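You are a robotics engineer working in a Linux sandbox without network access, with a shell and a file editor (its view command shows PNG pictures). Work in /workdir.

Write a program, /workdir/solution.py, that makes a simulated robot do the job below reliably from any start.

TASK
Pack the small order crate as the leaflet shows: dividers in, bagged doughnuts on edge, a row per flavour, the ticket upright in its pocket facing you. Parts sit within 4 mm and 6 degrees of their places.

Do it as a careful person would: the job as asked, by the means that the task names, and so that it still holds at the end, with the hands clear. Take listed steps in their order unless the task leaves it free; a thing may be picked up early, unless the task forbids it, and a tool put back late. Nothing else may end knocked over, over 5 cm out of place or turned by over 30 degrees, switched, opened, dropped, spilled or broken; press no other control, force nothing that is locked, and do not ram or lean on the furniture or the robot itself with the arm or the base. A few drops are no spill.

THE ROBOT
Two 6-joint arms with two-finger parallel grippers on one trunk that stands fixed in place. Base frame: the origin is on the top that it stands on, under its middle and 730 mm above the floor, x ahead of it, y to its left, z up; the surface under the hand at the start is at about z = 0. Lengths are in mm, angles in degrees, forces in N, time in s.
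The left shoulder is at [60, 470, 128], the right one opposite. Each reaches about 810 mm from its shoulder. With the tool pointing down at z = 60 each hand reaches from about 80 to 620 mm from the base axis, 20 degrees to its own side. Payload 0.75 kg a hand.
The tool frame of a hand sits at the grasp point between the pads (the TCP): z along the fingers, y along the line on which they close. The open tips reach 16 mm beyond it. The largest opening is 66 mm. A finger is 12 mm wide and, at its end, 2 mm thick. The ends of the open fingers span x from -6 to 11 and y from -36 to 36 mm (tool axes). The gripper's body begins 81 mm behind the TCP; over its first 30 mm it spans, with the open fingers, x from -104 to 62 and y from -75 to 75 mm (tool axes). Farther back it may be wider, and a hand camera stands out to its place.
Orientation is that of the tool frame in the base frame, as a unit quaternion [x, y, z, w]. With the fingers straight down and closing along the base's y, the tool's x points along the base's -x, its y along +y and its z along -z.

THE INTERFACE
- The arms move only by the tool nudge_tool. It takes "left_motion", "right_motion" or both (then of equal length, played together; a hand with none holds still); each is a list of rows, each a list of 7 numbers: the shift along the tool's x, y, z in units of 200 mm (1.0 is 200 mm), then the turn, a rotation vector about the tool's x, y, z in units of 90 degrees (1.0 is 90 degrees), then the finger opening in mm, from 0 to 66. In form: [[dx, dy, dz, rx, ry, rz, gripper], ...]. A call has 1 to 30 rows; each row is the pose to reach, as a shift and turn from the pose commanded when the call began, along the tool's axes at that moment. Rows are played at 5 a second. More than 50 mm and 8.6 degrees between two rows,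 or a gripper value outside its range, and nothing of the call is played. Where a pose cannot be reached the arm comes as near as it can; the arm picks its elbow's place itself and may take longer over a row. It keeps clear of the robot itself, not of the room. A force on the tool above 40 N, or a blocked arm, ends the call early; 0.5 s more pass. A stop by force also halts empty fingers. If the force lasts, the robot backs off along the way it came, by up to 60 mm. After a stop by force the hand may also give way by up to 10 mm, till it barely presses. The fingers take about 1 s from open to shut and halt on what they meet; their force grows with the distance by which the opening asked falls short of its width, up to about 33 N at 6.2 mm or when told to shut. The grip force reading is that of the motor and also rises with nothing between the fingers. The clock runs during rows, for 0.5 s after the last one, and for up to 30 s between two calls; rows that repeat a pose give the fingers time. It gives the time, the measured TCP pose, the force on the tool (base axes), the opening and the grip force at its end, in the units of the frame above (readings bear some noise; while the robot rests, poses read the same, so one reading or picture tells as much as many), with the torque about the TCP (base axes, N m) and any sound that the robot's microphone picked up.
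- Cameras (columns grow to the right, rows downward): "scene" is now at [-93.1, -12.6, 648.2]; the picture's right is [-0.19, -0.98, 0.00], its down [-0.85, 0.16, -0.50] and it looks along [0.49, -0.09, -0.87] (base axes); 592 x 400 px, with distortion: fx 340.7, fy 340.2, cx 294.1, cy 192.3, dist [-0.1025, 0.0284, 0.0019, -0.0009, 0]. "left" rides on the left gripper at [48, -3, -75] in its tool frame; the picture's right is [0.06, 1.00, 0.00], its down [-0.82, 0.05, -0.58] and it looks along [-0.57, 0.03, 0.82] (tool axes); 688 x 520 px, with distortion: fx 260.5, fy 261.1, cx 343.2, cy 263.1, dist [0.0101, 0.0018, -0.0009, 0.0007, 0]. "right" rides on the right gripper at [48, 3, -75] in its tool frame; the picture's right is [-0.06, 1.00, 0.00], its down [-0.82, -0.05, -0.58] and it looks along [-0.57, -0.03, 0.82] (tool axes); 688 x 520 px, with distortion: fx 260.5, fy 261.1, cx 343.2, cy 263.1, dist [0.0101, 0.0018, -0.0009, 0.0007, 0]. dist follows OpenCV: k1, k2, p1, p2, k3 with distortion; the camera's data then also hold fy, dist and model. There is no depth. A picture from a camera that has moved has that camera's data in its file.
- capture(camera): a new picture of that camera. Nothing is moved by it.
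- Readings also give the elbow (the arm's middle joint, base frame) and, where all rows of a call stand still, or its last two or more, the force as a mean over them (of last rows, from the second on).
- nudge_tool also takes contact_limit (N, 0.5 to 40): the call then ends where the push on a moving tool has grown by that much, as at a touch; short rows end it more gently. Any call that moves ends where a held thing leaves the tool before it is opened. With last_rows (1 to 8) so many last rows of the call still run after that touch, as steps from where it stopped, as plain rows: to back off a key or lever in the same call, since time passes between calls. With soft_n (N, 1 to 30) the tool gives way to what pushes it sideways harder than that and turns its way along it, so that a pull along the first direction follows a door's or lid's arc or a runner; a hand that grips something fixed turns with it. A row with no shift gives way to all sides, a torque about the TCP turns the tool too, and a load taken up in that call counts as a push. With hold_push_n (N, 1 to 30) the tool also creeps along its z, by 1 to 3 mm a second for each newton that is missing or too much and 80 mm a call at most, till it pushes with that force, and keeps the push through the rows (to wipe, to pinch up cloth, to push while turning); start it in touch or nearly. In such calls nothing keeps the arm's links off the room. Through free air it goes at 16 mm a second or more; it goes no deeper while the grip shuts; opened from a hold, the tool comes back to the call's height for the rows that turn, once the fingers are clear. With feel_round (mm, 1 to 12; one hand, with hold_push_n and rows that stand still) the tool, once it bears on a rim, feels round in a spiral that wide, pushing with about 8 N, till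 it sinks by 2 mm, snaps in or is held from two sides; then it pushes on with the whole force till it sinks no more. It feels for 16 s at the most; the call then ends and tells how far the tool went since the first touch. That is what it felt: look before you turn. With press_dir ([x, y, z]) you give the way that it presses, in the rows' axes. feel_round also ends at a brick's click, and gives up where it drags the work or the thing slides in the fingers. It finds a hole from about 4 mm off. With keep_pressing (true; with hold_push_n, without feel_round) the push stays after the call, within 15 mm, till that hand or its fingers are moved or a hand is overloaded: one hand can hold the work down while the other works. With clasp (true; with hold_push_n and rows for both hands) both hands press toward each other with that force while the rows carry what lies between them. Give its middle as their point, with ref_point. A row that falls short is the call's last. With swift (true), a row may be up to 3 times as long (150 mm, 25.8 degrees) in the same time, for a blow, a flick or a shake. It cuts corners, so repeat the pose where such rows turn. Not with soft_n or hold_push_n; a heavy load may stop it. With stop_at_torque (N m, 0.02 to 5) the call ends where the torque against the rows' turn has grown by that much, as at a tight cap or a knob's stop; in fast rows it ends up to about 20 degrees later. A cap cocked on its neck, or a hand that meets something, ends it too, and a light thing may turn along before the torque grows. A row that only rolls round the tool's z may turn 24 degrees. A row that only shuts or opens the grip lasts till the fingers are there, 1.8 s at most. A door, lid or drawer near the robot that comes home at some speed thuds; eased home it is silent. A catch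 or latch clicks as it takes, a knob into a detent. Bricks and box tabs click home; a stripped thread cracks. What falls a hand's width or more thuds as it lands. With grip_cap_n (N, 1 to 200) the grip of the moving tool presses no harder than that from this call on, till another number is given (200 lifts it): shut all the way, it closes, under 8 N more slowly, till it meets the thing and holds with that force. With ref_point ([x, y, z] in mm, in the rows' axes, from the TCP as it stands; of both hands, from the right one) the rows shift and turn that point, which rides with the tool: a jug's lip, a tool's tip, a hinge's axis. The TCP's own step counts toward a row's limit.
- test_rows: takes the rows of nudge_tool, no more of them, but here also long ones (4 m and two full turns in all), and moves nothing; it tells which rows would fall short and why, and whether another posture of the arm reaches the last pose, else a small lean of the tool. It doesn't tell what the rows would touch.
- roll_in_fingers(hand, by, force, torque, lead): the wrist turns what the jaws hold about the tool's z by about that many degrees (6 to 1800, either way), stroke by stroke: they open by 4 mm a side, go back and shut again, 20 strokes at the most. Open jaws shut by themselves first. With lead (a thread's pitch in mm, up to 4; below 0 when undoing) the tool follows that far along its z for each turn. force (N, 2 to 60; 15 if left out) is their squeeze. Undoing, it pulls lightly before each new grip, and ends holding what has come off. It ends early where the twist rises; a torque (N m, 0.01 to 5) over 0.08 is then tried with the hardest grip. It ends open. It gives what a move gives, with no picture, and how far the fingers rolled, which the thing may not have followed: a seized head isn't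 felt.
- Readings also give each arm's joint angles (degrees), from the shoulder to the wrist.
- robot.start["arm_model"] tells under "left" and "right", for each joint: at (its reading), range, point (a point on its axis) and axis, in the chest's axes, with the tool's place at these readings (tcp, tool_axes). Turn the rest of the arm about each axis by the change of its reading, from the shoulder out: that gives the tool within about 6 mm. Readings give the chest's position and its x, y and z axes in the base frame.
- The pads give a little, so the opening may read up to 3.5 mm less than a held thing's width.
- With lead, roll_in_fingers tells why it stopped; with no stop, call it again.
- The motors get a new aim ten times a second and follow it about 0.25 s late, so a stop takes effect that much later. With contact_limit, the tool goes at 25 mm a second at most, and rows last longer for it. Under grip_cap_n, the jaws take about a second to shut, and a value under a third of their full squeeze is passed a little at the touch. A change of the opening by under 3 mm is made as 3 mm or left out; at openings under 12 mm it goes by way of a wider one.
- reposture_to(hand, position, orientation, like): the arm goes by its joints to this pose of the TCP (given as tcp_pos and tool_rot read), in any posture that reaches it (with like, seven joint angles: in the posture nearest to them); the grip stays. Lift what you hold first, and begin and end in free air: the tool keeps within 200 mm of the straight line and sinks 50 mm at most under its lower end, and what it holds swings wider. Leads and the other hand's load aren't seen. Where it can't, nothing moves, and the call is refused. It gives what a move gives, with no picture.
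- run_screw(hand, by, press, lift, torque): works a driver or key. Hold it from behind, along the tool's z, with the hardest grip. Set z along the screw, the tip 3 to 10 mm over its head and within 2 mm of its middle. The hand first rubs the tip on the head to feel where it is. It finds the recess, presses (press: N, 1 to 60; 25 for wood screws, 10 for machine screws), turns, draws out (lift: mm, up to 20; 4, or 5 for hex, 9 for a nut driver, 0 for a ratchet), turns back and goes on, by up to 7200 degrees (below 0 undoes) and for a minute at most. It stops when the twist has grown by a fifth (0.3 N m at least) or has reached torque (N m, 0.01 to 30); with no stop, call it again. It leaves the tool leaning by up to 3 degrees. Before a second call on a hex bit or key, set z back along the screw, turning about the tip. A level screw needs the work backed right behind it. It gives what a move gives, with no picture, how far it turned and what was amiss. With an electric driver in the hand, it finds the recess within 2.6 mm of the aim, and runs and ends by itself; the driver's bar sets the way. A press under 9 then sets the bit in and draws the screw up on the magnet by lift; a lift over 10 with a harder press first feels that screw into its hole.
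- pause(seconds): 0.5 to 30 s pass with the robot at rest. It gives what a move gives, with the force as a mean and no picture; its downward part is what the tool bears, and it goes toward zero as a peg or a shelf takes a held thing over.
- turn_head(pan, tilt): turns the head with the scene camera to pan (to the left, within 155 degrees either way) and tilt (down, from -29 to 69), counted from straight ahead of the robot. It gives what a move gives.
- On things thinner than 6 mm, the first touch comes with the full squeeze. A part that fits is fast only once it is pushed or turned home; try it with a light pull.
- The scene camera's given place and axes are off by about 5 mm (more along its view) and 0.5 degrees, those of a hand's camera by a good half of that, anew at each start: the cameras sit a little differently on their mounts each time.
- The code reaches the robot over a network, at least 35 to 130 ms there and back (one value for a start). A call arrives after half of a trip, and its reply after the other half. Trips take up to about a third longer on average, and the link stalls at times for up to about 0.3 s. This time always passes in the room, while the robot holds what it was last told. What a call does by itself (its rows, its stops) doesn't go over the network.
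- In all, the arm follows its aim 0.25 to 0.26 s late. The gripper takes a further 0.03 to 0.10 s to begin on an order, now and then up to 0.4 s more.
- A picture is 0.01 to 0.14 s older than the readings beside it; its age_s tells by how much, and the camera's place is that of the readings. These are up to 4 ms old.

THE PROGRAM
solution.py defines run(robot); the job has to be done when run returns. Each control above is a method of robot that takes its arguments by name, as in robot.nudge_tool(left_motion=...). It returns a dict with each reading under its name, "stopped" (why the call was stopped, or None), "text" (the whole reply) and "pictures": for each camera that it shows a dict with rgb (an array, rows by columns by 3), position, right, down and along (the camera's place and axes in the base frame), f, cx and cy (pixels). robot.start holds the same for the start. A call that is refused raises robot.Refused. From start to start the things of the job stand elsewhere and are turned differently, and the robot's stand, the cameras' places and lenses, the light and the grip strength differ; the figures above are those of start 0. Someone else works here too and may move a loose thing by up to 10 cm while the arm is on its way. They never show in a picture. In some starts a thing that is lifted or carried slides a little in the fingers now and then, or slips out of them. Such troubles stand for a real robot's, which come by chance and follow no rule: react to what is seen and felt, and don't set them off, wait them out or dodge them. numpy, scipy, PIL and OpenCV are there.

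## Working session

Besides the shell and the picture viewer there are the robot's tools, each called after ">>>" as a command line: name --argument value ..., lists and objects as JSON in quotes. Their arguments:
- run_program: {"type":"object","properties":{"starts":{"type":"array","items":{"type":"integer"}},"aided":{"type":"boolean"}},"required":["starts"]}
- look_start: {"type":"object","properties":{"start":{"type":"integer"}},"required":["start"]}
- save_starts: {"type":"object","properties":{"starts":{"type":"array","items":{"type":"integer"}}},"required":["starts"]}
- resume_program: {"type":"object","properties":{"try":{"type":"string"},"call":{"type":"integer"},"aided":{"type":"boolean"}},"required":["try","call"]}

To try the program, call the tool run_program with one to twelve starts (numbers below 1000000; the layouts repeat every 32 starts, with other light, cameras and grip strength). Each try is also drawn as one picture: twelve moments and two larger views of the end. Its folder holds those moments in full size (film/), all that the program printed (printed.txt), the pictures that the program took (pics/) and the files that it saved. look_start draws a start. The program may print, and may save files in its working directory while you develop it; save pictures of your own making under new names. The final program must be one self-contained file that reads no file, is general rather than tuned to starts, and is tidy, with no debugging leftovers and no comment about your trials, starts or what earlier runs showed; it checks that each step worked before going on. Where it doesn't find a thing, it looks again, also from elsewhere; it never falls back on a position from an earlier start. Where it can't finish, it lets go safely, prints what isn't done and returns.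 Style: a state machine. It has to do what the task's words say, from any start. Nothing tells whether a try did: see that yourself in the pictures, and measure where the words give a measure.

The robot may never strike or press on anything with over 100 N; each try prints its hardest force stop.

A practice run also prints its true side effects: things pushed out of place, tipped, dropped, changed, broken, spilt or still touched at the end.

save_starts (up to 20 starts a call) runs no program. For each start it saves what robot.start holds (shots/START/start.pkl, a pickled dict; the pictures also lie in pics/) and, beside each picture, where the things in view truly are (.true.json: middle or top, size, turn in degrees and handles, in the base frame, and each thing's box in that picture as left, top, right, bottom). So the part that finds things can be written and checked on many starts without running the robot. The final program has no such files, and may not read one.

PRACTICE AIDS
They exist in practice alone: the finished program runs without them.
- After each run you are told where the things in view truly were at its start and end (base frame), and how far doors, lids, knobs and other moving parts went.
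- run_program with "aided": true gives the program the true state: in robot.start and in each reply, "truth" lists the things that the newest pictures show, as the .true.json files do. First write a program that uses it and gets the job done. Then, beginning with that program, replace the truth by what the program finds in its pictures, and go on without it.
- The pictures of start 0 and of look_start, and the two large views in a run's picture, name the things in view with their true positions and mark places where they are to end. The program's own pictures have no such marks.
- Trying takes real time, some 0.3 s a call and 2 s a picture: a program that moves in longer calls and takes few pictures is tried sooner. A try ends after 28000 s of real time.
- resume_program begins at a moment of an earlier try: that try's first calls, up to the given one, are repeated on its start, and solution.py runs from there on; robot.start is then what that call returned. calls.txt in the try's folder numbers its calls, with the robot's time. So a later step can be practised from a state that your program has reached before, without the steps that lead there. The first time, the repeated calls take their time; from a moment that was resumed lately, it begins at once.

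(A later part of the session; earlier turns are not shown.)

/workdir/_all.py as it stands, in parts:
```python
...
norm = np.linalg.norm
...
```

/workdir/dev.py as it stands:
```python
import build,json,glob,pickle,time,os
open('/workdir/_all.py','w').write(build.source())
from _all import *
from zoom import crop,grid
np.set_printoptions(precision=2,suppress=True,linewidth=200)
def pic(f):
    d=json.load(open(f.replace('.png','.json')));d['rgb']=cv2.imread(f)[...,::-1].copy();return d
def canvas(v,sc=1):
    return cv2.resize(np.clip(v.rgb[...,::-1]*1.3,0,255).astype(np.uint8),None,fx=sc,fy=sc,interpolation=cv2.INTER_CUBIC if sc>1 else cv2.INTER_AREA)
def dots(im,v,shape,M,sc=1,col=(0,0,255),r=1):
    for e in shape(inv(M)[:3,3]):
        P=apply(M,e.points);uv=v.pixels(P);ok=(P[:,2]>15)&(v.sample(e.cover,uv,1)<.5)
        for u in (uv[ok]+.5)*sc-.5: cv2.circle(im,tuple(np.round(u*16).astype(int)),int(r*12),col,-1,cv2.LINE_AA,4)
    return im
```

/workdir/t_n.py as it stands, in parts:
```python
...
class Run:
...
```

```bash
cd /workdir && awk '/^\[467\]/,/^\[625\]/' runs/035_start11/notes.txt | grep -v '^      ' | cut -c1-170; cat x_scoop.py
```

```text
[467] crate left 0.43 [-1.1  0.2 -0.3  0.  -0.1  0.4]
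[467] crate left 0.44 [-1.2  0.2 -0.4  0.  -0.1  0.5]
[467] check the far strawberry doughnut 0.51 score 0.47 [ 2.   0.8 -0.2] true-err [-2.7 -1.8 -0.9  1. ] tilt 0
[467] plan strawberry [ 522.3 -524.7] right lean 10 True grasp rest 1 cost 0.2 the middle strawberry doughnut true-err [-9.6  8.8  0.  -0.5] tilt 0
[471] part 0.62 score 0.59 [ 2.8 -0.1  0.   0.   0.  -0.1] true-err [-6.8  8.7  0.  -0.6] tilt 0
[474] part 0.52 score 0.46 [-0.   0.5  0.   0.   0.   0.4] true-err [-6.8  9.2  0.  -0.2] tilt 0
[479] grasp 40.6
[484] crate right 0.53 [-0.9  2.2  0.2  0.1  0.   0. ]
[484] crate right 0.53 [-1.   2.3  0.2  0.   0.   0. ]
[484] held 0.75 [ 0.1 -0.1 -0. ] slid -0.7 [ 0.2 -0.2  0. ] true-err [-1.3  1.1  1.4  0.7] tilt 0
[487] hover [ 0.5  0.3 -0.8  0.1 -0.   0.4]
[489] held 0.76 [ 0.  0. -0.] slid +0.3 [ 0.1  0.  -0.1] true-err [-2.   1.5  1.   1. ] tilt 0
[489] feet [-13.1 -13.4]
[489] entered True [ 0.3 -0.4 62.5  0.2  0.2 -0. ] w 40.6
[492] seated True [ 1.9 -1.  -0.5 -0.1 -0.6  0. ] w 40.9
[497] crate right 0.58 [ 0.2 -0.2 -0.1  0.   0.  -0. ]
[497] check the middle strawberry doughnut 0.44 score 0.40 [-2.7  1.3  0.7] true-err [ 3.1 -3.  -0.8 -0. ] tilt 0
[497] plan strawberry [340.8  37.7] left lean 0 True grasp rest 1 cost 0.0 the middle strawberry doughnut true-err [ 3.1 -2.3 -0.8 -0.2] tilt 0
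[501] part 0.51 score 0.49 [-0.  -0.2  0.   0.  -0.  -1.6] true-err [ 3.1 -2.5 -0.8 -1.8] tilt 0
[504] part 0.41 score 0.38 [ 0.   0.2 -0.   0.  -0.  -0.5] true-err [ 3.1 -2.3 -0.8 -2.4] tilt 0
[509] grasp 40.9
[514] crate left 0.73 [-1.3 -0.7 -0.1  0.   0.  -0. ]
[514] held 0.83 [-0.1 -0.1 -0.1] slid +0.6 [ 0.  -0.1 -0.4] true-err [-0.2 -1.  -1.4 -1.1] tilt 1
[517] hover [-0.4  0.  -0.8 -0.3  0.1 -0. ]
[519] held 0.85 [ 0.1 -0.  -0.1] slid +0.6 [ 0.2 -0.1 -0.3] true-err [ 0.3 -1.5 -1.4 -1. ] tilt 1
[519] feet [-14.5 -14.3]
[519] entered True [ 0.3  0.4 61.3 -0.  -0.2  0. ] w 40.9
[520] seated True [ 0.4  0.3 -0.5 -0.  -0.   0. ] w 40.9
[525] crate left 0.72 [-0.2  0.4 -0.1  0.   0.   0. ]
[525] check the middle strawberry doughnut 0.45 score 0.42 [ 0.4  0.7 -0.3] true-err [ 0.1 -1.8 -0.8 -1. ] tilt 0
[525] plan chocolate [ 339.  -355.7] right lean 0 True grasp rest 1 cost 0.0 the far chocolate doughnut true-err [-5.9 -2.7  0.   4. ] tilt 0
[528] part 0.61 score 0.59 [ 3.1 10.5  0.   0.   0.  -3.5] true-err [-3.5  7.9  0.   0.4] tilt 0
[531] part 0.51 score 0.47 [-0.3  0.6  0.   0.   0.   0.2] true-err [-3.8  8.6  0.   0.6] tilt 0
[536] grasp 40.9
[542] crate right 0.40 [ 0.3 -0.2  0.1 -0.   0.   0. ]
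[542] crate right 0.40 [ 0.3 -0.2  0.1 -0.   0.   0. ]
[542] held 0.63 [ 0.1 -0.  -0. ] slid +1.2 [ 0.1 -0.2  0.1] true-err [-1.3 -1.1 -0.3  1. ] tilt 1
[547] hover [-0.2  0.4  2.1 -0.2  0.1  0. ]
[549] held 0.61 [-0.   0.1 -0. ] slid -0.8 [-0.1  0.4 -0.3] true-err [-0.6 -1.3  0.1  1. ] tilt 1
[549] feet [-13.9 -13.8]
[549] entered True [ 0.3  0.2 61.8 -0.2 -0.1 -0. ] w 40.9
[551] seated True [ 0.5  1.9 -0.2  0.5  0.2  0. ] w 40.9
[556] crate right 0.44 [-0.3 -0.4 -0.   0.  -0.  -0.1]
[556] crate right 0.44 [-0.4 -0.4 -0.   0.  -0.  -0.1]
[556] check the far chocolate doughnut 0.35 score 0.33 [ 3.1  3.  -1.2] true-err [-1.1 -6.5 -8.7 -0. ] tilt 7
[556] plan chocolate [401.4 -47.7] right lean 0 True grasp rest 1 cost 0.0 the near chocolate doughnut true-err [ 5.4 -6.9 -8.7 -2.2] tilt 7
[558] part 0.45 score 0.44 [-1.1  2.3 -0.   0.   0.   1.7] true-err [ 4.3 -4.6 -8.7 -0.5] tilt 7
[561] part 0.36 score 0.32 [ 1.6 -0.1 -0.  -0.  -0.  -0.2] true-err [ 5.9 -4.7 -8.7 -0.7] tilt 7
[567] grasp 41.6
  reply nudge_tool {'stopped in row 8 (right hand)': 'the held thing left the tool; the commanded pose is now the measured one'}
[569] TROUBLE grasp: the right arm was stopped (stopped: stopped in row 8 (right hand): the held thing left the tool; the commanded pose is now the measured one)
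[582] crate scene 0.48 [-0.2 -0.2 -0.   0.  -0.  -0. ]
[582] map suspects [array([410.4, -42.8]), array([ 587.5, -100.6]), array([ 578.8, -208.9]), array([587.1, 111.6]), array([320.7, 273.7])] trays [array([329.8, 173.8]), a
[588] examine chocolate [410.4 -42.8] score 0.55 share 0.65 (array([406.2, -46. ,  48.2]), array([-0.3, 11.8, 99.3]), 'TRUE [409. -42.  48.] tilt 6 yaw 93.0')
[588] plan chocolate [406.2 -46. ] right lean 0 True grasp rest 1 cost 0.0 the near chocolate doughnut true-err [ 3.9 -3.   0.2 -0. ] tilt 6
[590] part 0.54 score 0.52 [-1.2 -2.   0.   0.   0.  -1.5] true-err [ 2.7 -5.   0.2 -1.5] tilt 6
[593] part 0.57 score 0.52 [ 0.5 -0.9  0.   0.   0.  -0.8] true-err [ 3.2 -5.9  0.2 -2.3] tilt 6
[598] grasp 41.2
[603] crate right 0.60 [ 0.8 -2.2  0.1 -0.  -0.  -0. ]
[603] held 0.68 [ 0.  -0.1  0. ] slid +0.0 [ 0.1 -0.3  0.1] true-err [ 1.  -2.   0.2 -1. ] tilt 5
[606] hover [-0.7  0.4 -2.1  0.1  0.1  0.1]
[608] held 0.54 [0.2 0.1 0.1] slid +3.7 [-0.2  0.2  0.9] true-err [ 1.  -2.5 -0.3 -0.9] tilt 4
[608] feet [-14.4 -14.1]
[608] entered True [ 0.3  1.1 61.4 -0.  -0.2  0.1] w 41.2
  reply nudge_tool {'stopped in row 15 (right hand)': "the force on the tool changed by as much as was asked; the commanded pose now lies on the row's line, as far along 
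  reply nudge_tool {'stopped in row 4 (right hand)': "the force on the tool changed by as much as was asked; the commanded pose now lies on the row's line, as far along a
  reply nudge_tool {'stopped in row 3 (right hand)': "the force on the tool changed by as much as was asked; the commanded pose now lies on the row's line, as far along a
[613] seated False [-1.1  5.7 14.7  1.   1.1 -0.1] w 39.6
[618] crate right 0.44 [ 0.1 -1.7 -0.1 -0.   0.  -0. ]
[618] crate right 0.44 [-0.  -1.8  0.  -0.   0.  -0.1]
[618] held 0.03 [-0.  0.  0.] slid +1.3 [  4.    1.4 -18.2] true-err [  1.1  -2.5 -44.9   0.1] tilt 7
[621] hover [-0.5 -0.3 -1.6 -0.2 -0.2 -0.2]
[623] held 0.03 [-0.  0.  0.] slid +1.3 [  4.    1.3 -18.1] true-err [  2.   -2.9 -44.    0.8] tilt 7
[623] feet [-15.  -14.8]
[623] entered True [ 0.   0.6 60.7 -0.3 -0.2 -0.2] w 39.6
  reply nudge_tool {'stopped in row 14 (right hand)': "the force on the tool changed by as much as was asked; the commanded pose now lies on the row's line, as far along 
  reply nudge_tool {'stopped in row 2 (right hand)': "the force on the tool changed by as much as was asked; the commanded pose now lies on the row's line, as far along a
  reply nudge_tool {'stopped in row 2 (right hand)': "the force on the tool changed by as much as was asked; the commanded pose now lies on the row's line, as far along a
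[628] seated False [ 0.5  2.2 16.1  0.1  0.1  0.4] w 39.6
[633] crate right 0.44 [ 1.2 -1.3  0.  -0.  -0.   0.1]
[633] crate right 0.45 [ 1.4 -1.2 -0.  -0.   0.   0.3]
[633] held 0.04 [ 0. -0. -0.] slid +0.7 [  4.2   1.5 -18.6] true-err [  0.9  -2.4 -44.8  -0.2] tilt 7
[636] hover [-0.3 -0.1 -2.2 -0.1 -0.2  0. ]
[638] held 0.03 [ 0. -0. -0.] slid +1.0 [  4.3   1.4 -18.5] true-err [  0.4  -2.4 -44.7  -0. ] tilt 7
[638] feet [-13.8 -13.6]
[638] entered True [-0.7 -0.9 62.1  0.2 -0.1 -0. ] w 39.6
  reply nudge_tool {'stopped in row 14 (right hand)': "the force on the tool changed by as much as was asked; the commanded pose now lies on the row's line, as far along 
  reply nudge_tool {'stopped in row 2 (right hand)': "the force on the tool changed by as much as was asked; the commanded pose now lies on the row's line, as far along a
  reply nudge_tool {'stopped in row 2 (right hand)': "the force on the tool changed by as much as was asked; the commanded pose now lies on the row's line, as far along a
[643] seated False [ 3.3 -0.7 17.8  0.2 -0.6  0.4] w 39.6
[648] crate right 0.44 [ 1.5 -1.8  0.1 -0.  -0.   0.1]
[648] crate right 0.45 [ 1.9 -1.7  0.  -0.   0.   0.4]
[648] held 0.03 [ 0. -0. -0.] slid +1.0 [  4.2   1.6 -18.6] true-err [  0.5  -2.1 -45.   -0.4] tilt 7
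[651] hover [ 0.2 -0.6 -0.1  0.  -0.1 -0.3]
[653] held 0.04 [ 0. -0. -0.] slid +0.7 [ 0.3 -1.2 -0.2] true-err [  0.6  -2.5 -44.9  -0.2] tilt 7
[653] feet [-15.  -14.8]
[653] entered True [ 1.6 -0.1 60.7 -0.1 -0.2 -0.2] w 39.6
  reply nudge_tool {'stopped in row 14 (right hand)': "the force on the tool changed by as much as was asked; the commanded pose now lies on the row's line, as far along 
  reply nudge_tool {'stopped in row 3 (right hand)': "the force on the tool changed by as much as was asked; the commanded pose now lies on the row's line, as far along a
  reply nudge_tool {'stopped in row 3 (right hand)': "the force on the tool changed by as much as was asked; the commanded pose now lies on the row's line, as far along a
[658] seated False [ 1.7  1.2 16.6  0.4 -0.1  0. ] w 39.6
[663] crate right 0.44 [ 1.4 -1.7  0.2 -0.  -0.   0.1]
[663] crate right 0.45 [ 1.9 -1.6  0.  -0.   0.   0.3]
[663] held 0.04 [ 0. -0. -0.] slid +0.8 [ 0.4 -1.4 -0.2] true-err [  0.5  -2.7 -44.7  -0.3] tilt 7
[666] hover [-0.3 -0.  -0.9 -0.1 -0.2 -0.1]
[668] held 0.04 [ 0. -0. -0.] slid +0.6 [  4.3   1.4 -18.5] true-err [  0.1  -2.4 -45.1  -1.1] tilt 7
[668] feet [-13.2 -13. ]
[668] entered True [-1.9  0.1 62.5 -0.1 -0.2 -0.1] w 39.6
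  reply nudge_tool {'stopped in row 14 (right hand)': "the force on the tool changed by as much as was asked; the commanded pose now lies on the row's line, as far along 
  reply nudge_tool {'stopped in row 3 (right hand)': "the force on the tool changed by as much as was asked; the commanded pose now lies on the row's line, as far along a
  reply nudge_tool {'stopped in row 3 (right hand)': "the force on the tool changed by as much as was asked; the commanded pose now lies on the row's line, as far along a
[673] seated False [-0.4  1.2 16.6  0.3  0.2  0.2] w 39.6
[678] crate right 0.44 [ 1.3 -1.9  0.1 -0.  -0.   0.2]
[678] crate right 0.44 [ 1.4 -1.9  0.1  0.   0.   0.3]
[678] held 0.03 [ 0. -0. -0.] slid +1.1 [ 0.3 -1.3 -0.2] true-err [  1.4  -2.7 -44.5   0.6] tilt 7
[681] hover [-0.2 -0.3 -1.8  0.  -0.2  0.3]
[683] held 0.03 [ 0. -0. -0.] slid +0.6 [  4.3   1.4 -18.4] true-err [  1.8  -3.  -44.3   0.3] tilt 7
[683] feet [-11.4 -11.2]
[683] entered True [-0.   2.5 64.4 -0.1 -0.1  0.3] w 39.6
  reply nudge_tool {'stopped in row 15 (right hand)': "the force on the tool changed by as much as was asked; the commanded pose now lies on the row's line, as far along 
  reply nudge_tool {'stopped in row 4 (right hand)': "the force on the tool changed by as much as was asked; the commanded pose now lies on the row's line, as far along a
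  reply nudge_tool {'stopped in row 2 (right hand)': "the force on the tool changed by as much as was asked; the commanded pose now lies on the row's line, as far along a
[688] seated False [ 2.2  3.3 15.6  0.2 -0.2 -0.1] w 39.6
[693] crate right 0.44 [ 2.2 -2.5  0.2 -0.  -0.   0.2]
[693] crate right 0.45 [ 2.6 -2.5  0.2  0.   0.   0.4]
[693] held 0.04 [ 0. -0. -0.] slid +0.7 [  4.3   1.4 -18.5] true-err [ -0.2  -2.5 -44.5  -0.6] tilt 7
[696] hover [-0.1 -0.1  0.5 -0.  -0.1  0. ]
[698] held 0.04 [ 0. -0. -0.] slid +0.9 [  4.3   1.4 -18.4] true-err [ -0.   -2.7 -45.6   0. ] tilt 7
[698] feet [-13.8 -13.7]
[698] entered True [-0.2 -2.4 61.9 -0.  -0.1  0. ] w 39.6
  reply nudge_tool {'stopped in row 14 (right hand)': "the force on the tool changed by as much as was asked; the commanded pose now lies on the row's line, as far along 
  reply nudge_tool {'stopped in row 3 (right hand)': "the force on the tool changed by as much as was asked; the commanded pose now lies on the row's line, as far along a
  reply nudge_tool {'stopped in row 4 (right hand)': "the force on the tool changed by as much as was asked; the commanded pose now lies on the row's line, as far along a
[703] seated False [ 1.3 -1.3 17.3  0.2  0.1  0.1] w 39.6
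[708] held 0.03 [ 0. -0. -0.] slid +0.8 [ 0.3 -1.3 -0.2] true-err [  2.1  -4.1 -44.7   0.5] tilt 7
[708] carried true-err [  4.1  -5.2 -44.7  -0.9] tilt 7
  reply nudge_tool {'stopped in row 7 (right hand)': "the force on the tool changed by as much as was asked; the commanded pose now lies on the row's line, as far along a
  reply nudge_tool {'stopped in row 2 (right hand)': "the force on the tool changed by as much as was asked; the commanded pose now lies on the row's line, as far along a
  reply nudge_tool {'stopped in row 3 (right hand)': "the force on the tool changed by as much as was asked; the commanded pose now lies on the row's line, as far along a
[719] plan chocolate [402.3 -46. ] right lean 10 True grasp rest 1 cost 0.1 the near chocolate doughnut true-err [-3.  -0.4  2.2 -5.4] tilt 15
[722] part 0.45 score 0.40 [7.3 3.  0.  0.  0.  2.2] true-err [ 4.6  1.9  2.2 -3.2] tilt 15
[725] part 0.31 score 0.23 [ 1.  -0.3  0.   0.   0.  -0.3] true-err [ 5.5  1.6  2.2 -3.5] tilt 15
[732] grasp 43.9
[737] crate right 0.47 [ 1.9  0.7  0.2  0.  -0.   0.5]
[737] crate right 0.47 [1.8 0.8 0.2 0.  0.  0.7]
[737] TROUBLE align: the chocolate has left the fingers
[746] crate scene 0.51 [-0.1 -0.5  0.3  0.  -0.   0. ]
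[746] map suspects [array([401.2, -51.2]), array([276.2, -58.5]), array([ 586.7, -101.1]), array([ 563.6, -206. ]), array([321.5, 274.1])] trays [array([329.2, 173.4]), a
[752] examine chocolate [401.2 -51.2] score 0.51 share 0.66 (array([399. , -52.7,  46.9]), array([ -1.4, -39.7,  91.8]), 'TRUE [402. -48.  47.] tilt 24 yaw 97.0')
[752] plan chocolate [399.  -52.7] right lean 0 False scoop rest 1 cost 5.9 [ 160. -220.] true-err [ 4.3 -3.5 -0.1  1.5] tilt 24
[754] part 0.62 score 0.59 [ 0.3 -0.6 -0.2  0.   0.3 -0.8] true-err [ 4.6 -4.1 -0.1  0.7] tilt 24
[757] part 0.44 score 0.38 [ 0.3 -0.4 -0.2 -0.  -0.1  0.2] true-err [ 4.9 -4.6 -0.1  0.9] tilt 24
[760] stroke [-4.8 -9.4 30.3  0.3 -0.5  0.2]
[762] scoop 65.3
[771] examine chocolate [398.1 -53.4] score 0.52 share 0.69 (array([422.6, -47.8,  45.5]), array([ -1.2, -41.2,  91.1]), 'TRUE [426. -44.  45.] tilt 24 yaw 97.0')
[771] plan chocolate [422.6 -47.8] right lean 15 False grasp rest 1 cost 1.7 [  70. -190.] true-err [ 3.4 -3.9  0.5  1.1] tilt 24
[773] part 0.48 score 0.32 [-0.2  0.2  0.1  0.   0.2 -0.4] true-err [ 3.2 -3.6  0.5  0.7] tilt 24
[776] part 0.44 score 0.25 [-0.7  1.   0.4 -0.  -0.1  0.2] true-err [ 2.5 -2.6  0.5  0.9] tilt 24
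[781] grasp 53.8
[781] TROUBLE grasp: the fingers missed the chocolate
[830] crate scene 0.50 [-0.  -0.1 -0.   0.  -0.   0. ]
[830] map suspects [array([425. , -46.6]), array([587.1, -97.6]), array([ 563.7, -206.2]), array([583.9, 110.1]), array([320.6, 273.8])] trays [array([331.6, 175.7]), arr
[837] examine chocolate [425.  -46.6] score 0.53 share 0.68 (array([420.9, -48.3,  45.3]), array([ 2.4, 43.2, 90.1]), 'TRUE [424. -44.  45.] tilt 24 yaw 99.0')
[837] plan chocolate [420.9 -48.3] right lean 0 False scoop rest 1 cost 5.9 [ 160. -220.] true-err [-3.8  3.7  0.3  0.7] tilt 24
[839] part 0.64 score 0.61 [-0.2  0.2 -0.1 -0.  -0.3 -0.7] true-err [-3.9  4.   0.3  0. ] tilt 24
[842] part 0.48 score 0.42 [-0.2  0.4 -0.2 -0.  -0.1 -0.1] true-err [-4.1  4.4  0.3 -0.1] tilt 24
[845] stroke [ -6.4 -10.5  30.9   0.2  -0.9   0.3]
[847] scoop 65.0
[856] examine chocolate [420.3 -48.7] score 0.50 share 0.68 (array([447. , -42.1,  45.5]), array([  1.7, -40.6,  91.4]), 'TRUE [450. -38.  45.] tilt 24 yaw 96.0')
< truncated lines 170-199 >
... [ 3.9  3.5 -0.7  1. ] tilt 23
  reply nudge_tool {'stopped in row 2 (right hand)': "the force on the tool changed by as much as was asked; the commanded pose now lies on the row's line, as far along a
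[1034] TROUBLE grasp: the fingers landed on the chocolate
[1084] crate scene 0.47 [-0.1 -0.1 -0.1 -0.  -0.   0.1]
[1084] map suspects [array([498.1, -24.5]), array([604.3, -98. ]), array([592. , 109.6]), array([ 594.2, -207.8]), array([321.5, 274.5])] trays [array([330.6, 174.8]), ar
[1091] examine chocolate [498.1 -24.5] score 0.50 share 0.67 (array([496.9, -26.2,  46.2]), array([  1.8, -39.2,  92. ]), 'TRUE [499. -21.  46.] tilt 23 yaw 97.0')
[1091] plan chocolate [496.9 -26.2] right lean 0 False scoop rest 1 cost 6.3 [ 250. -130.] true-err [ 4.9 -2.7  0.2  0.4] tilt 23
[1093] part 0.63 score 0.60 [ 0.1 -0.5 -0.2 -0.   0.2 -0.4] true-err [ 5.1 -3.2  0.2 -0. ] tilt 23
[1096] part 0.47 score 0.40 [ 0.3 -0.5 -0.2 -0.   0.2 -0.4] true-err [ 5.3 -3.7  0.2 -0.5] tilt 23
[1099] stroke [-8.6 -5.8 25.9 -0.  -1.   0.5]
[1101] scoop 65.3
[1110] examine chocolate [496.  -26.8] score 0.52 share 0.67 (array([512.8, -22.3,  46.7]), array([  1.7, -24.4,  97. ]), 'TRUE [515. -17.  46.] tilt 15 yaw 93.0')
[1110] plan chocolate [512.8 -22.3] right lean -30 False grasp rest 1 cost 4.8 [ 250. -130.] true-err [ 5.2 -2.5  0.7  0.7] tilt 15
[1112] part 0.58 score 0.55 [-1.1  0.7  0.2 -0.   0.1 -0.5] true-err [ 4.1 -1.8  0.7  0.1] tilt 15
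[1115] part 0.56 score 0.54 [-0.4  2.7  0.7 -0.   0.  -0. ] true-err [3.7 1.  0.7 0.1] tilt 15
  reply nudge_tool {'stopped in row 2 (right hand)': "the force on the tool changed by as much as was asked; the commanded pose now lies on the row's line, as far along a
  reply nudge_tool {'stopped in row 2 (right hand)': "the force on the tool changed by as much as was asked; the commanded pose now lies on the row's line, as far along a
[1121] TROUBLE grasp: the fingers landed on the chocolate
 "solution.py", line 1800, in grasp
    raise Trouble(f"the fingers landed on the {part.kind.name}")
<run_path>.Trouble: the fingers landed on the chocolate

During handling of the above exception, another exception occurred:

Traceback (most recent call last):
  File "solution.py", line 2048, in run
    try: _run(spy)
  File "solution.py", line 1975, in run
    note(job, "TROUBLE", None, f"{state}: {trouble}")
    ~~~~^^^^^^^^^^^^^^^^^^^^^^^^^^^^^^^^^^^^^^^^^^^^^
  File "solution.py", line 2033, in note
    if job.total > 16 or job.troubles > 5: raise SystemError("dev limit")
SystemError: dev limit

RND = np.random.default_rng(int(time.time()))
MID = np.array([7.6, 0, 16.5])
VARIANTS = {"a": (24, 16, 4, 30), "b": (29, 16, 4, 28), "c": (24, 16, 4, 40), "d": (20, 16, 4, 30)}
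def _run(robot):
    job, st = Job(robot), "start"
    while st != "choose": st = getattr(job, st)()
    D = [p for p in job.parts if p.kind.name in FLAVOURS[:3]]
    pl = job.planner()
    S = signed_distance(pl.room.heights > 0)
    stretch = np.minimum(*(abs(norm((GRID - SHOULDERS[s])[..., :2], axis=-1) - 380) for s in SIDES))
    k = np.unravel_index(np.argmax(np.minimum(S, 110) - stretch / 4 - 99 * ((GRID[..., 0] < 150) | (GRID[..., 1] > 280))), S.shape); spot = GRID[k]
    s = min(SIDES, key=lambda s: abs(norm((spot - SHOULDERS[s])[:2]) - 380)); arm = job.arms[s]
    plan = cheapest(w for p in D for w in pl.takings(p, True) if w.side == s)
    job.plan = plan._replace(goal=standing(*spot[:2], 36, 0)); p = plan.part; name = p.kind.name
    say("spot", spot, S[k], s, name)
    while job.approach() != "grasp": pass
    job.grasp()
    way = spot - SHOULDERS[s]; yaw0 = np.arctan2(way[1], way[0]) / RAD
    goal = min((shift(*spot[:2], 42) @ turn(2, yaw0 + yaw) @ turn(0, a) for yaw in (20, 200) for a in (30, -30)), key=lambda g: job.planner().strain_at(s, g @ job.grip))
    job.go_to(s, shift(z=80) @ goal @ job.grip); arm.glide(goal @ job.grip); job.look(s)
    def tr(): return min([t for t in robot.truth if name in t["name"]], key=lambda t: norm(np.array(t["centre"][:2]) - arm.tool[:2, 3]))
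    off = (arm.tool @ inv(job.grip))[:3, 3] - tr()["centre"]; say("off", off)
    arm.grip(66); job.grip = None; job.parts.remove(p); arm.glide(arm.tool @ shift(z=-80))
    home = spot.copy()
    for trial in range(32):
        arm.opening = 66
        job.go_to(s, shift(*home[:2], 130) @ turn(2, yaw0) @ DOWN)
        job.look(s); t = tr()
        if t["centre"][2] > 24 and t["tilt"] < 5:
            K = min((standing(*(t["centre"] + off)[:2], off[2], t["yaw"] + h) for h in (0, 180)), key=lambda K: K[:2, 1] @ (K[:2, 3] - spot[:2]))
            sp = min((0, 180), key=lambda a: job.planner().strain_at(s, K @ shift(0, 0, 80) @ turn(2, a) @ DOWN))
            job.go_to(s, K @ shift(0, 0, 130) @ turn(2, sp) @ DOWN)
            for y, z in ((0, 78), (28, 78), (28, 130)): arm.glide(K @ shift(0, y, z) @ turn(2, sp) @ DOWN, 5)
            job.look(s); t = tr()
        if t["centre"][2] > 24 or norm(t["centre"][:2] - spot[:2]) > 130: say("not flat", t["centre"], t["tilt"]); break
        home = np.array(t["centre"])
        v = "abcd"[trial % 4]; roll, r0, press, fwd = VARIANTS[v]
        dy = RND.choice((-3, 0, 3))
        def at(C, y, z, spin): return C @ shift(0, y - 33 * np.cos(roll * RAD), z - 33 * np.sin(roll * RAD)) @ turn(0, roll) @ DOWN @ spin @ frame(-MID)
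        pl = job.planner()
        ways = [(standing(*(t["centre"] + off)[:2], off[2], t["yaw"] + d) @ shift(0, dy, 0), spin, d) for d in (0, 180) for spin in (SAME, HALF_TURN)]
        C, spin, d = min(ways, key=lambda w: sum(pl.strain_at(s, at(w[0], r0 + y, z, w[1])) for y, z in ((0, 38), (0, 100), (fwd, 28))) + RND.random() + w[0][:2, 1] @ (home - spot)[:2] / 15)
        w = 0; extra = ""
        def A(): return apply(inv(C) @ arm.tool, MID + (0, 33 * spin[0, 0], 0))[1:]
        try:
            job.go_to(s, at(C, r0, 100, spin))
            arm.settle(at(C, r0, 48, spin))
            ys = np.r_[[0] * 5, np.linspace(0, fwd, 14), [fwd] * 11]
            arm.follow([job.calibration.joints(s, at(C, r0 + y, 48, spin)) for y in ys], free=False, hold_push_n=press, press_dir=(-arm.command[2, :3]).tolist())
            arm.command = None; extra = "A %s F %.0f" % (A(), arm.reply[s + "_ft_force"][2])
            extra += " w %.1f" % arm.grip(0, 6)
            for _ in range(2):
                if arm.width > 59:
                    arm.glide(shift(z=4) @ arm.tool, 1, free=False); extra += " up %.1f" % arm.grip(0, 6)
            arm.glide(shift(z=30) @ arm.tool, 3, free=False); w = arm.width
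            job.look(s); u = tr()
            extra += " %.1f tilt %s rel %s" % (w, u["tilt"], apply(inv(arm.tool), u["centre"] + off) * (1, spin[0, 0], 1))
            if w > 35:
                back = arm.tool; back[:2, 3] += spot[:2] - (u["centre"] + off)[:2]
                arm.glide(back, 8); arm.glide(shift(z=-20) @ back, 4, free=False); home = spot.copy()
        except Trouble as e: extra += " lost" if "left the" in str(e) else " " + str(e)[25:80]
        say("T", v, "dy", dy, "d", d, "OK" if w > 35 else "--", extra)
        arm.grip(66); arm.glide(shift(z=20) @ arm.tool @ shift(z=-50), 8)
```

```bash
cd /workdir && cat > t_tr2.py <<'E'
from t_n import *
R=Run(sys.argv[1]);key=sys.argv[2];last=None
for l in R.L:
    if l[0]=='call' and 'truth' in l[4]:
        T=[(tuple(np.round(t['centre']).astype(int).tolist()),round(t['yaw']),round(t['tilt'])) for t in l[4]['truth'] if key in t['name']]
        new=[t for t in T if last is None or not any(norm(np.subtract(t[0],u[0]))<3 and abs(t[1]-u[1])<4 and abs(t[2]-u[2])<4 for u in last)]
        if new and (len(sys.argv)<4 or int(sys.argv[3])<=l[1]<=int(sys.argv[4])): print(l[1],l[2],new)
        last=T+(last or [])[:6]
E
python t_tr2.py 035_start11 divider | cut -c1-150 | head -60
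```

```text
1 reposture_to [((330, -467, 46), -61, 0), ((350, -502, 46), -61, 0)]
11 capture [((340, -484, 13), -61, 0)]
26 nudge_tool [((340, -484, 13), -61, 0)]
36 nudge_tool [((352, -503, 81), -61, 0)]
37 nudge_tool [((350, -503, 141), -61, 0)]
38 nudge_tool [((411, -83, 162), -84, 1)]
39 nudge_tool [((333, 3, 146), -89, 1)]
42 nudge_tool [((340, -20, 133), -89, 1)]
43 nudge_tool [((332, -17, 114), -89, 1)]
46 nudge_tool [((332, -16, 96), -89, 1)]
48 nudge_tool [((331, -15, 43), -89, 1)]
65 nudge_tool [((332, -15, 76), -89, 1)]
66 nudge_tool [((332, -15, 142), -89, 0)]
67 nudge_tool [((331, 5, 143), -89, 0)]
70 nudge_tool [((340, -19, 135), -89, 1)]
71 nudge_tool [((331, -15, 112), -89, 0)]
72 nudge_tool [((333, -14, 94), -89, 1)]
74 nudge_tool [((333, -14, 43), -89, 1)]
90 nudge_tool [((332, -13, 78), -89, 0)]
91 nudge_tool [((332, -14, 142), -89, 0)]
92 nudge_tool [((316, 5, 143), -89, 0)]
95 nudge_tool [((325, -17, 137), -89, 3)]
96 nudge_tool [((316, -13, 115), -89, 3)]
97 nudge_tool [((315, -15, 93), -89, 11)]
100 nudge_tool [((315, -13, 130), -89, 1)]
101 nudge_tool [((315, 7, 147), -89, 1)]
104 nudge_tool [((313, -13, 135), -89, 1)]
105 nudge_tool [((312, -11, 118), -89, 1)]
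106 nudge_tool [((314, -11, 101), -89, 5)]
108 nudge_tool [((306, -12, 84), -89, 18)]
112 nudge_tool [((304, -14, 79), -89, 21)]
115 nudge_tool [((302, -11, 128), -89, 18)]
116 nudge_tool [((303, 8, 143), -89, 17)]
119 nudge_tool [((290, -15, 130), -87, 18)]
120 nudge_tool [((288, -12, 114), -86, 18)]
121 nudge_tool [((288, -13, 95), -86, 17)]
123 nudge_tool [((287, -12, 77), -86, 26)]
130 nudge_tool [((282, -14, 127), -86, 27)]
131 nudge_tool [((280, 8, 140), -86, 28)]
134 nudge_tool [((284, -15, 130), -87, 28)]
135 nudge_tool [((280, -13, 112), -86, 27)]
138 nudge_tool [((281, -13, 94), -86, 27)]
140 nudge_tool [((280, -13, 79), -85, 28)]
147 nudge_tool [((279, -13, 127), -86, 29)]
148 nudge_tool [((276, 8, 141), -86, 29)]
151 nudge_tool [((279, -15, 130), -86, 30)]
152 nudge_tool [((276, -13, 114), -86, 29)]
153 nudge_tool [((276, -14, 92), -85, 29)]
155 nudge_tool [((276, -14, 80), -85, 29)]
162 nudge_tool [((276, -14, 127), -86, 30)]
163 nudge_tool [((275, 7, 139), -85, 30)]
166 nudge_tool [((280, -13, 130), -86, 30)]
167 nudge_tool [((276, -11, 112), -85, 30)]
168 nudge_tool [((277, -11, 94), -86, 30)]
170 nudge_tool [((277, -11, 82), -85, 31)]
177 nudge_tool [((275, -11, 127), -86, 32)]
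178 nudge_tool [((273, 7, 140), -86, 32)]
181 nudge_tool [((291, -18, 135), -86, 8)]
182 nudge_tool [((286, -15, 120), -86, 8)]
183 nudge_tool [((286, -13, 101), -85, 8)]
```

```bash
cd /workdir && awk '/^\[26\]/,/^\[279\]/' runs/035_start11/notes.txt | grep -v '^      ' | grep -v reply | cut -c1-150 | head -90; python t_tr2.py 035_start11 divider 184 600| cut -c1-150 | head -40
```

```text
185 nudge_tool [((282, -13, 76), -85, 25)]
192 nudge_tool [((276, -15, 129), -85, 28)]
193 nudge_tool [((316, -13, 144), -90, 28)]
195 nudge_tool [((323, -11, 85), -90, 11)]
206 nudge_tool [((341, -485, 13), -61, 0)]
219 nudge_tool [((325, -6, 120), -90, 11)]
220 nudge_tool [((324, -6, 185), -90, 11)]
221 nudge_tool [((278, 8, 183), -85, 11)]
224 nudge_tool [((286, -8, 172), -87, 31)]
225 nudge_tool [((295, -4, 156), -86, 30)]
226 nudge_tool [((295, -3, 136), -86, 30)]
228 nudge_tool [((295, -3, 81), -86, 30)]
230 nudge_tool [((311, -1, 75), -86, 24)]
234 nudge_tool [((341, -485, 13), -61, 0)]
246 nudge_tool [((331, -469, 81), -61, 0)]
247 nudge_tool [((330, -468, 141), -61, 0)]
248 nudge_tool [((331, -104, 141), -86, 0)]
251 nudge_tool [((336, -88, 131), -86, 1)]
252 nudge_tool [((329, -84, 114), -86, 1)]
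253 nudge_tool [((329, -84, 93), -86, 0)]
255 nudge_tool [((330, -83, 42), -86, 0)]
261 nudge_tool [((341, -485, 13), -61, 0)]
277 nudge_tool [((302, -43, 45), -168, 88)]
302 nudge_tool [((344, -87, 42), -87, 1), ((317, -47, 45), -168, 87)]
311 nudge_tool [((341, -485, 13), -61, 0)]
317 capture [((341, -485, 13), -61, 0)]
324 nudge_tool [((341, -485, 13), -61, 0)]
338 nudge_tool [((341, -485, 13), -61, 0)]
413 nudge_tool [((341, -485, 13), -61, 0)]
424 nudge_tool [((341, -485, 13), -61, 0)]
431 capture [((341, -485, 13), -61, 0)]
439 nudge_tool [((341, -485, 13), -61, 0)]
470 nudge_tool [((341, -485, 13), -61, 0)]
527 nudge_tool [((341, -485, 13), -61, 0)]
550 nudge_tool [((321, -47, 46), -177, 90)]
575 nudge_tool [((341, -485, 13), -61, 0)]
582 capture [((341, -485, 13), -61, 0)]
```

```bash
cd /workdir && grep -v '^      ' runs/035_start11/notes.txt | grep -v reply | cut -c1-150 | head -100 | tail -90
```

```text
[22] crate left 0.83 [-0.2 -1.3  0.6 -0.2 -0.   0.1]
[24] fingers 0.87
[24] crate left 0.78 [-0.9  1.3  0.4  0.2  0.1 -0.1]
[24] pocket -5.2260246
[24] map suspects [array([ 301.8, -437.8]), array([320.4, 305.5]), array([ 585.1, -206.3]), array([236.8, 481.8]), array([592. , -97.4])] trays [array
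[24] plan divider [ 344.3 -498.1] right lean 0 True grasp rest 1 cost 0.1 the left divider true-err [-3.1  6.2  0.  -0.3] tilt 0
[27] part 0.79 score 0.79 [-5.2 -8.   0.   0.   0.  -0.2] true-err [-8.3 -1.8  0.  -0.4] tilt 0
[30] part 0.83 score 0.83 [-1.   0.7  0.   0.   0.   0. ] true-err [-9.4 -1.1  0.  -0.4] tilt 0
[35] grasp 3.0
[40] crate right 0.83 [-0.8 -1.1 -1.2  0.1  0.3  0. ]
[40] held 0.57 [-0.4 -0.3  0.1] slid +1.3 [-0.4 -0.6 -0. ] true-err [ 0.1 -0.5 -0.3 -0.3] tilt 1
[45] hover [ 0.4 -0.5  0.6  0.1  0.1  0. ]
[47] held 0.60 [ 0.   0.2 -0.1] slid +0.4 [ 0.1  0.  -0.3] true-err [-0.7 -0.2 -1.   0.1] tilt 1
[47] feet [-11.6 -10.8]
[47] entered True [-0.3  0.2 54.5  0.1 -0.3  0.2] w 3.0
[49] seated True [ 0.3  0.9  1.4  0.6 -0.2  0.1] w 3.0
[54] crate right 0.79 [-1.6  0.3 -0.1  0.1  0.1 -0.2]
[54] check the left divider 0.72 score 0.72 [ 7.4 -0.7 -0.1] true-err [-0.2 -0.2 -0.7  0. ] tilt 0
[54] plan divider [337.  -18.2] right lean 0 True grasp rest 1 cost 0.0 the left divider true-err [ 5.  -3.3 -0.7 -0.6] tilt 0
[56] part 0.90 score 0.90 [-6.7  0.7  0.  -0.  -0.  -0.1] true-err [-1.7 -2.6 -0.7 -0.7] tilt 0
[59] part 0.90 score 0.90 [-0.8 -1.2  0.  -0.  -0.  -0. ] true-err [-2.5 -3.7 -0.7 -0.7] tilt 0
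[64] grasp 3.0
[68] crate right 0.86 [-0.8  0.3 -0.6  0.   0.1 -0. ]
[68] held 0.56 [-0.3 -0.2  0.1] slid +1.6 [-0.1 -0.9 -0.3] true-err [-0.  -0.3 -0.7 -0.3] tilt 0
[71] hover [-0.9 -0.2 -2.1 -0.1  0.2  0.1]
[73] held 0.58 [ 0.   0.3 -0.1] slid +0.9 [ 0.2  0.2 -0.4] true-err [-0.  -0.1 -1.   0.1] tilt 1
[73] feet [-14.  -12.8]
[73] entered True [ 0.2  0.2 52.3 -0.1 -0.4  0.1] w 3.0
[74] seated True [ 0.   0.5  1.1 -0.1  0.   0.3] w 3.0
[79] crate right 0.80 [-0.9  1.  -0.1  0.1  0.1 -0.2]
[79] check the left divider 0.72 score 0.72 [ 6.7 -0.4 -0.3] true-err [ 1.   0.6 -0.7  0. ] tilt 0
[79] plan divider [337.4 -17.4] right lean 0 True grasp rest 1 cost 0.0 the left divider true-err [ 5.3 -3.5 -0.7 -1. ] tilt 0
[81] part 0.73 score 0.72 [ 9.3  0.6 -0.   0.   0.   0. ] true-err [14.6 -3.1 -0.7 -1. ] tilt 0
[84] part 0.78 score 0.78 [ 0.3 -0.8  0.  -0.  -0.  -0.1] true-err [14.9 -3.9 -0.7 -1.1] tilt 0
[89] grasp 3.0
[93] crate right 0.86 [-1.6  0.1 -0.5  0.   0.1 -0.1]
[93] held 0.44 [-1.1 -4.5  2.7] slid +14.8 [-1.1 -4.5  2.7] true-err [16.7  0.  -1.2  0.3] tilt 0
[96] hover [ 0.  -0.1 -3.4 -0.3  0.1  0.1]
[98] held 0.33 [-6.  -8.1 12.7] slid +13.2 [-6.  -8.1 12.7] true-err [15.   1.7  0.2  0.7] tilt 11
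[98] feet [ -1.3 -40.3]
[98] entered False [-2.1 -1.7 44.   0.  12.2 -0.3] w 3.0
[98] seated False [-2.1 -1.7 44.   0.  12.2 -0.3] w 3.0
[102] crate right 0.70 [-1.6 -3.8 -0.4 -0.1  0.1  0.7]
[102] held 0.44 [-0.1 -0.3  0.1] slid -1.8 [ 0.1 -0.9 -0.2] true-err [14.4  0.7 -4.9  0.3] tilt 1
[105] hover [ 0.4 -0.5 -1.3 -0.1 -0.1 -0.1]
[107] held 0.44 [-2.9 -5.7  6.3] slid +13.8 [-2.9 -5.7  6.3] true-err [15.   0.6 -2.   0.9] tilt 5
[107] feet [ -4.7 -22. ]
[107] entered True [ 2.8  1.1 52.2  0.5  5.4 -0.1] w 3.0
[112] seated False [ 0.5 -2.3 35.  -0.1  3.4 -0. ] w 3.0
[117] crate right 0.44 [-3.3 -0.1 -0.1 -0.   0.1  1. ]
[117] crate right 0.81 [ -2.7 -14.   -0.3  -0.    0.    2.6]
[117] held 0.08 [-0. -0.  0.] slid +1.4 [-11.5 -11.9  19.7] true-err [25.2  0.2 -0.8  0.3] tilt 17
[120] hover [ 0.2  0.4 -1.2  0.2  0.3 -0. ]
[122] held 0.05 [-0. -0.  0.] slid +1.6 [-12.  -12.7  20.3] true-err [25.4 -0.7 -0.2 -0.2] tilt 17
[122] feet [-13.3 -12.7]
[122] entered True [ 0.8 -2.2 52.7 -0.3 -0.2 -0.2] w 3.0
[127] seated False [ 5.  -0.6 37.2  0.3 -1.2  0.6] w 3.0
[132] crate right 0.80 [ 0.2 -3.6 -0.2 -0.1  0.   0.4]
[132] held 0.04 [-0.  0.  0.] slid +3.1 [ 4.1  9.  -8.8] true-err [29.4  0.6  0.6  0.5] tilt 28
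[137] hover [ 0.1 -0.2 -1.2 -0.3  0.1  0.2]
[139] held 0.06 [-0.  0.  0.] slid -0.0 [-0.  0.  0.] true-err [30.2 -0.1  0.2  0.8] tilt 27
[139] feet [-12.6 -12.6]
[139] entered True [ 1.7 -1.1 53.1 -0.3  0.  -0.2] w 3.0
[144] seated False [ 1.3  0.5 38.9 -0.2 -1.1  0.6] w 3.0
[149] crate right 0.80 [ 0.2 -1.2 -0.1 -0.  -0.   0.2]
[149] held 0.09 [-0.  0.  0.] slid -0.0 [-0. -0.  0.] true-err [31.4 -0.  -0.   1. ] tilt 29
[152] hover [-0.4  0.3  0.2  0.2  0.2  0. ]
[154] held 0.06 [-0.  0.  0.] slid +0.2 [-11.8 -12.9  20. ] true-err [30.7 -0.9  0.8  0. ] tilt 29
[154] feet [-14.3 -14. ]
[154] entered True [-1.1 -1.2 51.6 -0.4 -0.1  0. ] w 3.0
[159] seated False [-0.5  1.7 39.8 -0.  -0.9  0.6] w 3.0
[164] crate right 0.82 [-0.1  0.1 -0.3 -0.   0.  -0. ]
[164] held 0.09 [-0.  0.  0.] slid +0.2 [-11.8 -12.9  20. ] true-err [31.4  1.1  0.8  0.2] tilt 30
[167] hover [-0.6 -0.1 -1.1 -0.1 -0.2  0.2]
[169] held 0.07 [-0.  0.  0.] slid +3.9 [  7.5  20.7 -24. ] true-err [30.6  1.   0.4  1. ] tilt 30
[169] feet [-12.5 -12.2]
[169] entered True [-0.3  2.1 53.3 -0.2 -0.1 -0. ] w 3.0
[174] seated False [ 0.   2.8 41.9 -0.2 -0.8  0.3] w 3.0
[179] crate right 0.83 [ 0.  -0.6 -0.1  0.  -0.   0.1]
[179] held 0.21 [-14.7 -16.1  23.8] slid +6.2 [-14.7 -16.1  23.8] true-err [32.9 -0.1  0.4  0.9] tilt 32
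[182] hover [-0.3 -0.2 -0.7  0.1 -0.1 -0.4]
[184] held 0.25 [-0.  -0.1  0. ] slid -0.0 [-0.1 -0.1  0.2] true-err [21.9 -0.9 -6.3  0.1] tilt 8
[184] feet [-13.3 -13.3]
[184] entered True [-0.1 -1.1 52.4  0.1 -0.   0.1] w 3.0
[189] seated False [ 5.6  2.9 33.2  0.4 -2.1  1.3] w 3.0
[194] held 0.30 [-12.  -13.   19.6] slid +5.4 [-12.  -13.   19.6] true-err [22.6  1.9 -2.7  1.7] tilt 28
[194] carried true-err [ 18.5  -4.  -15.7  -0. ] tilt 28
[205] plan divider [350.4 -11.2] left lean 10 True grasp rest 1 cost 0.1 the left divider true-err [ 25.3  -4.7 -43.7  -0.1] tilt 11
[210] part 0.69 score 0.69 [ 3.3  1.2 -0.  -0.  -0.  -0.9] true-err [ 28.6  -3.5 -43.7  -1. ] tilt 11
[213] part 0.45 score 0.43 [ 0.   1.  -0.  -0.  -0.  -0.7] true-err [ 28.6  -2.5 -43.7  -1.7] tilt 11
```

```bash
cd /workdir && export OMP_NUM_THREADS=1 OPENBLAS_NUM_THREADS=1 && python t_n.py 035_start11 54 81 84 93
```

```text
(no output)
```

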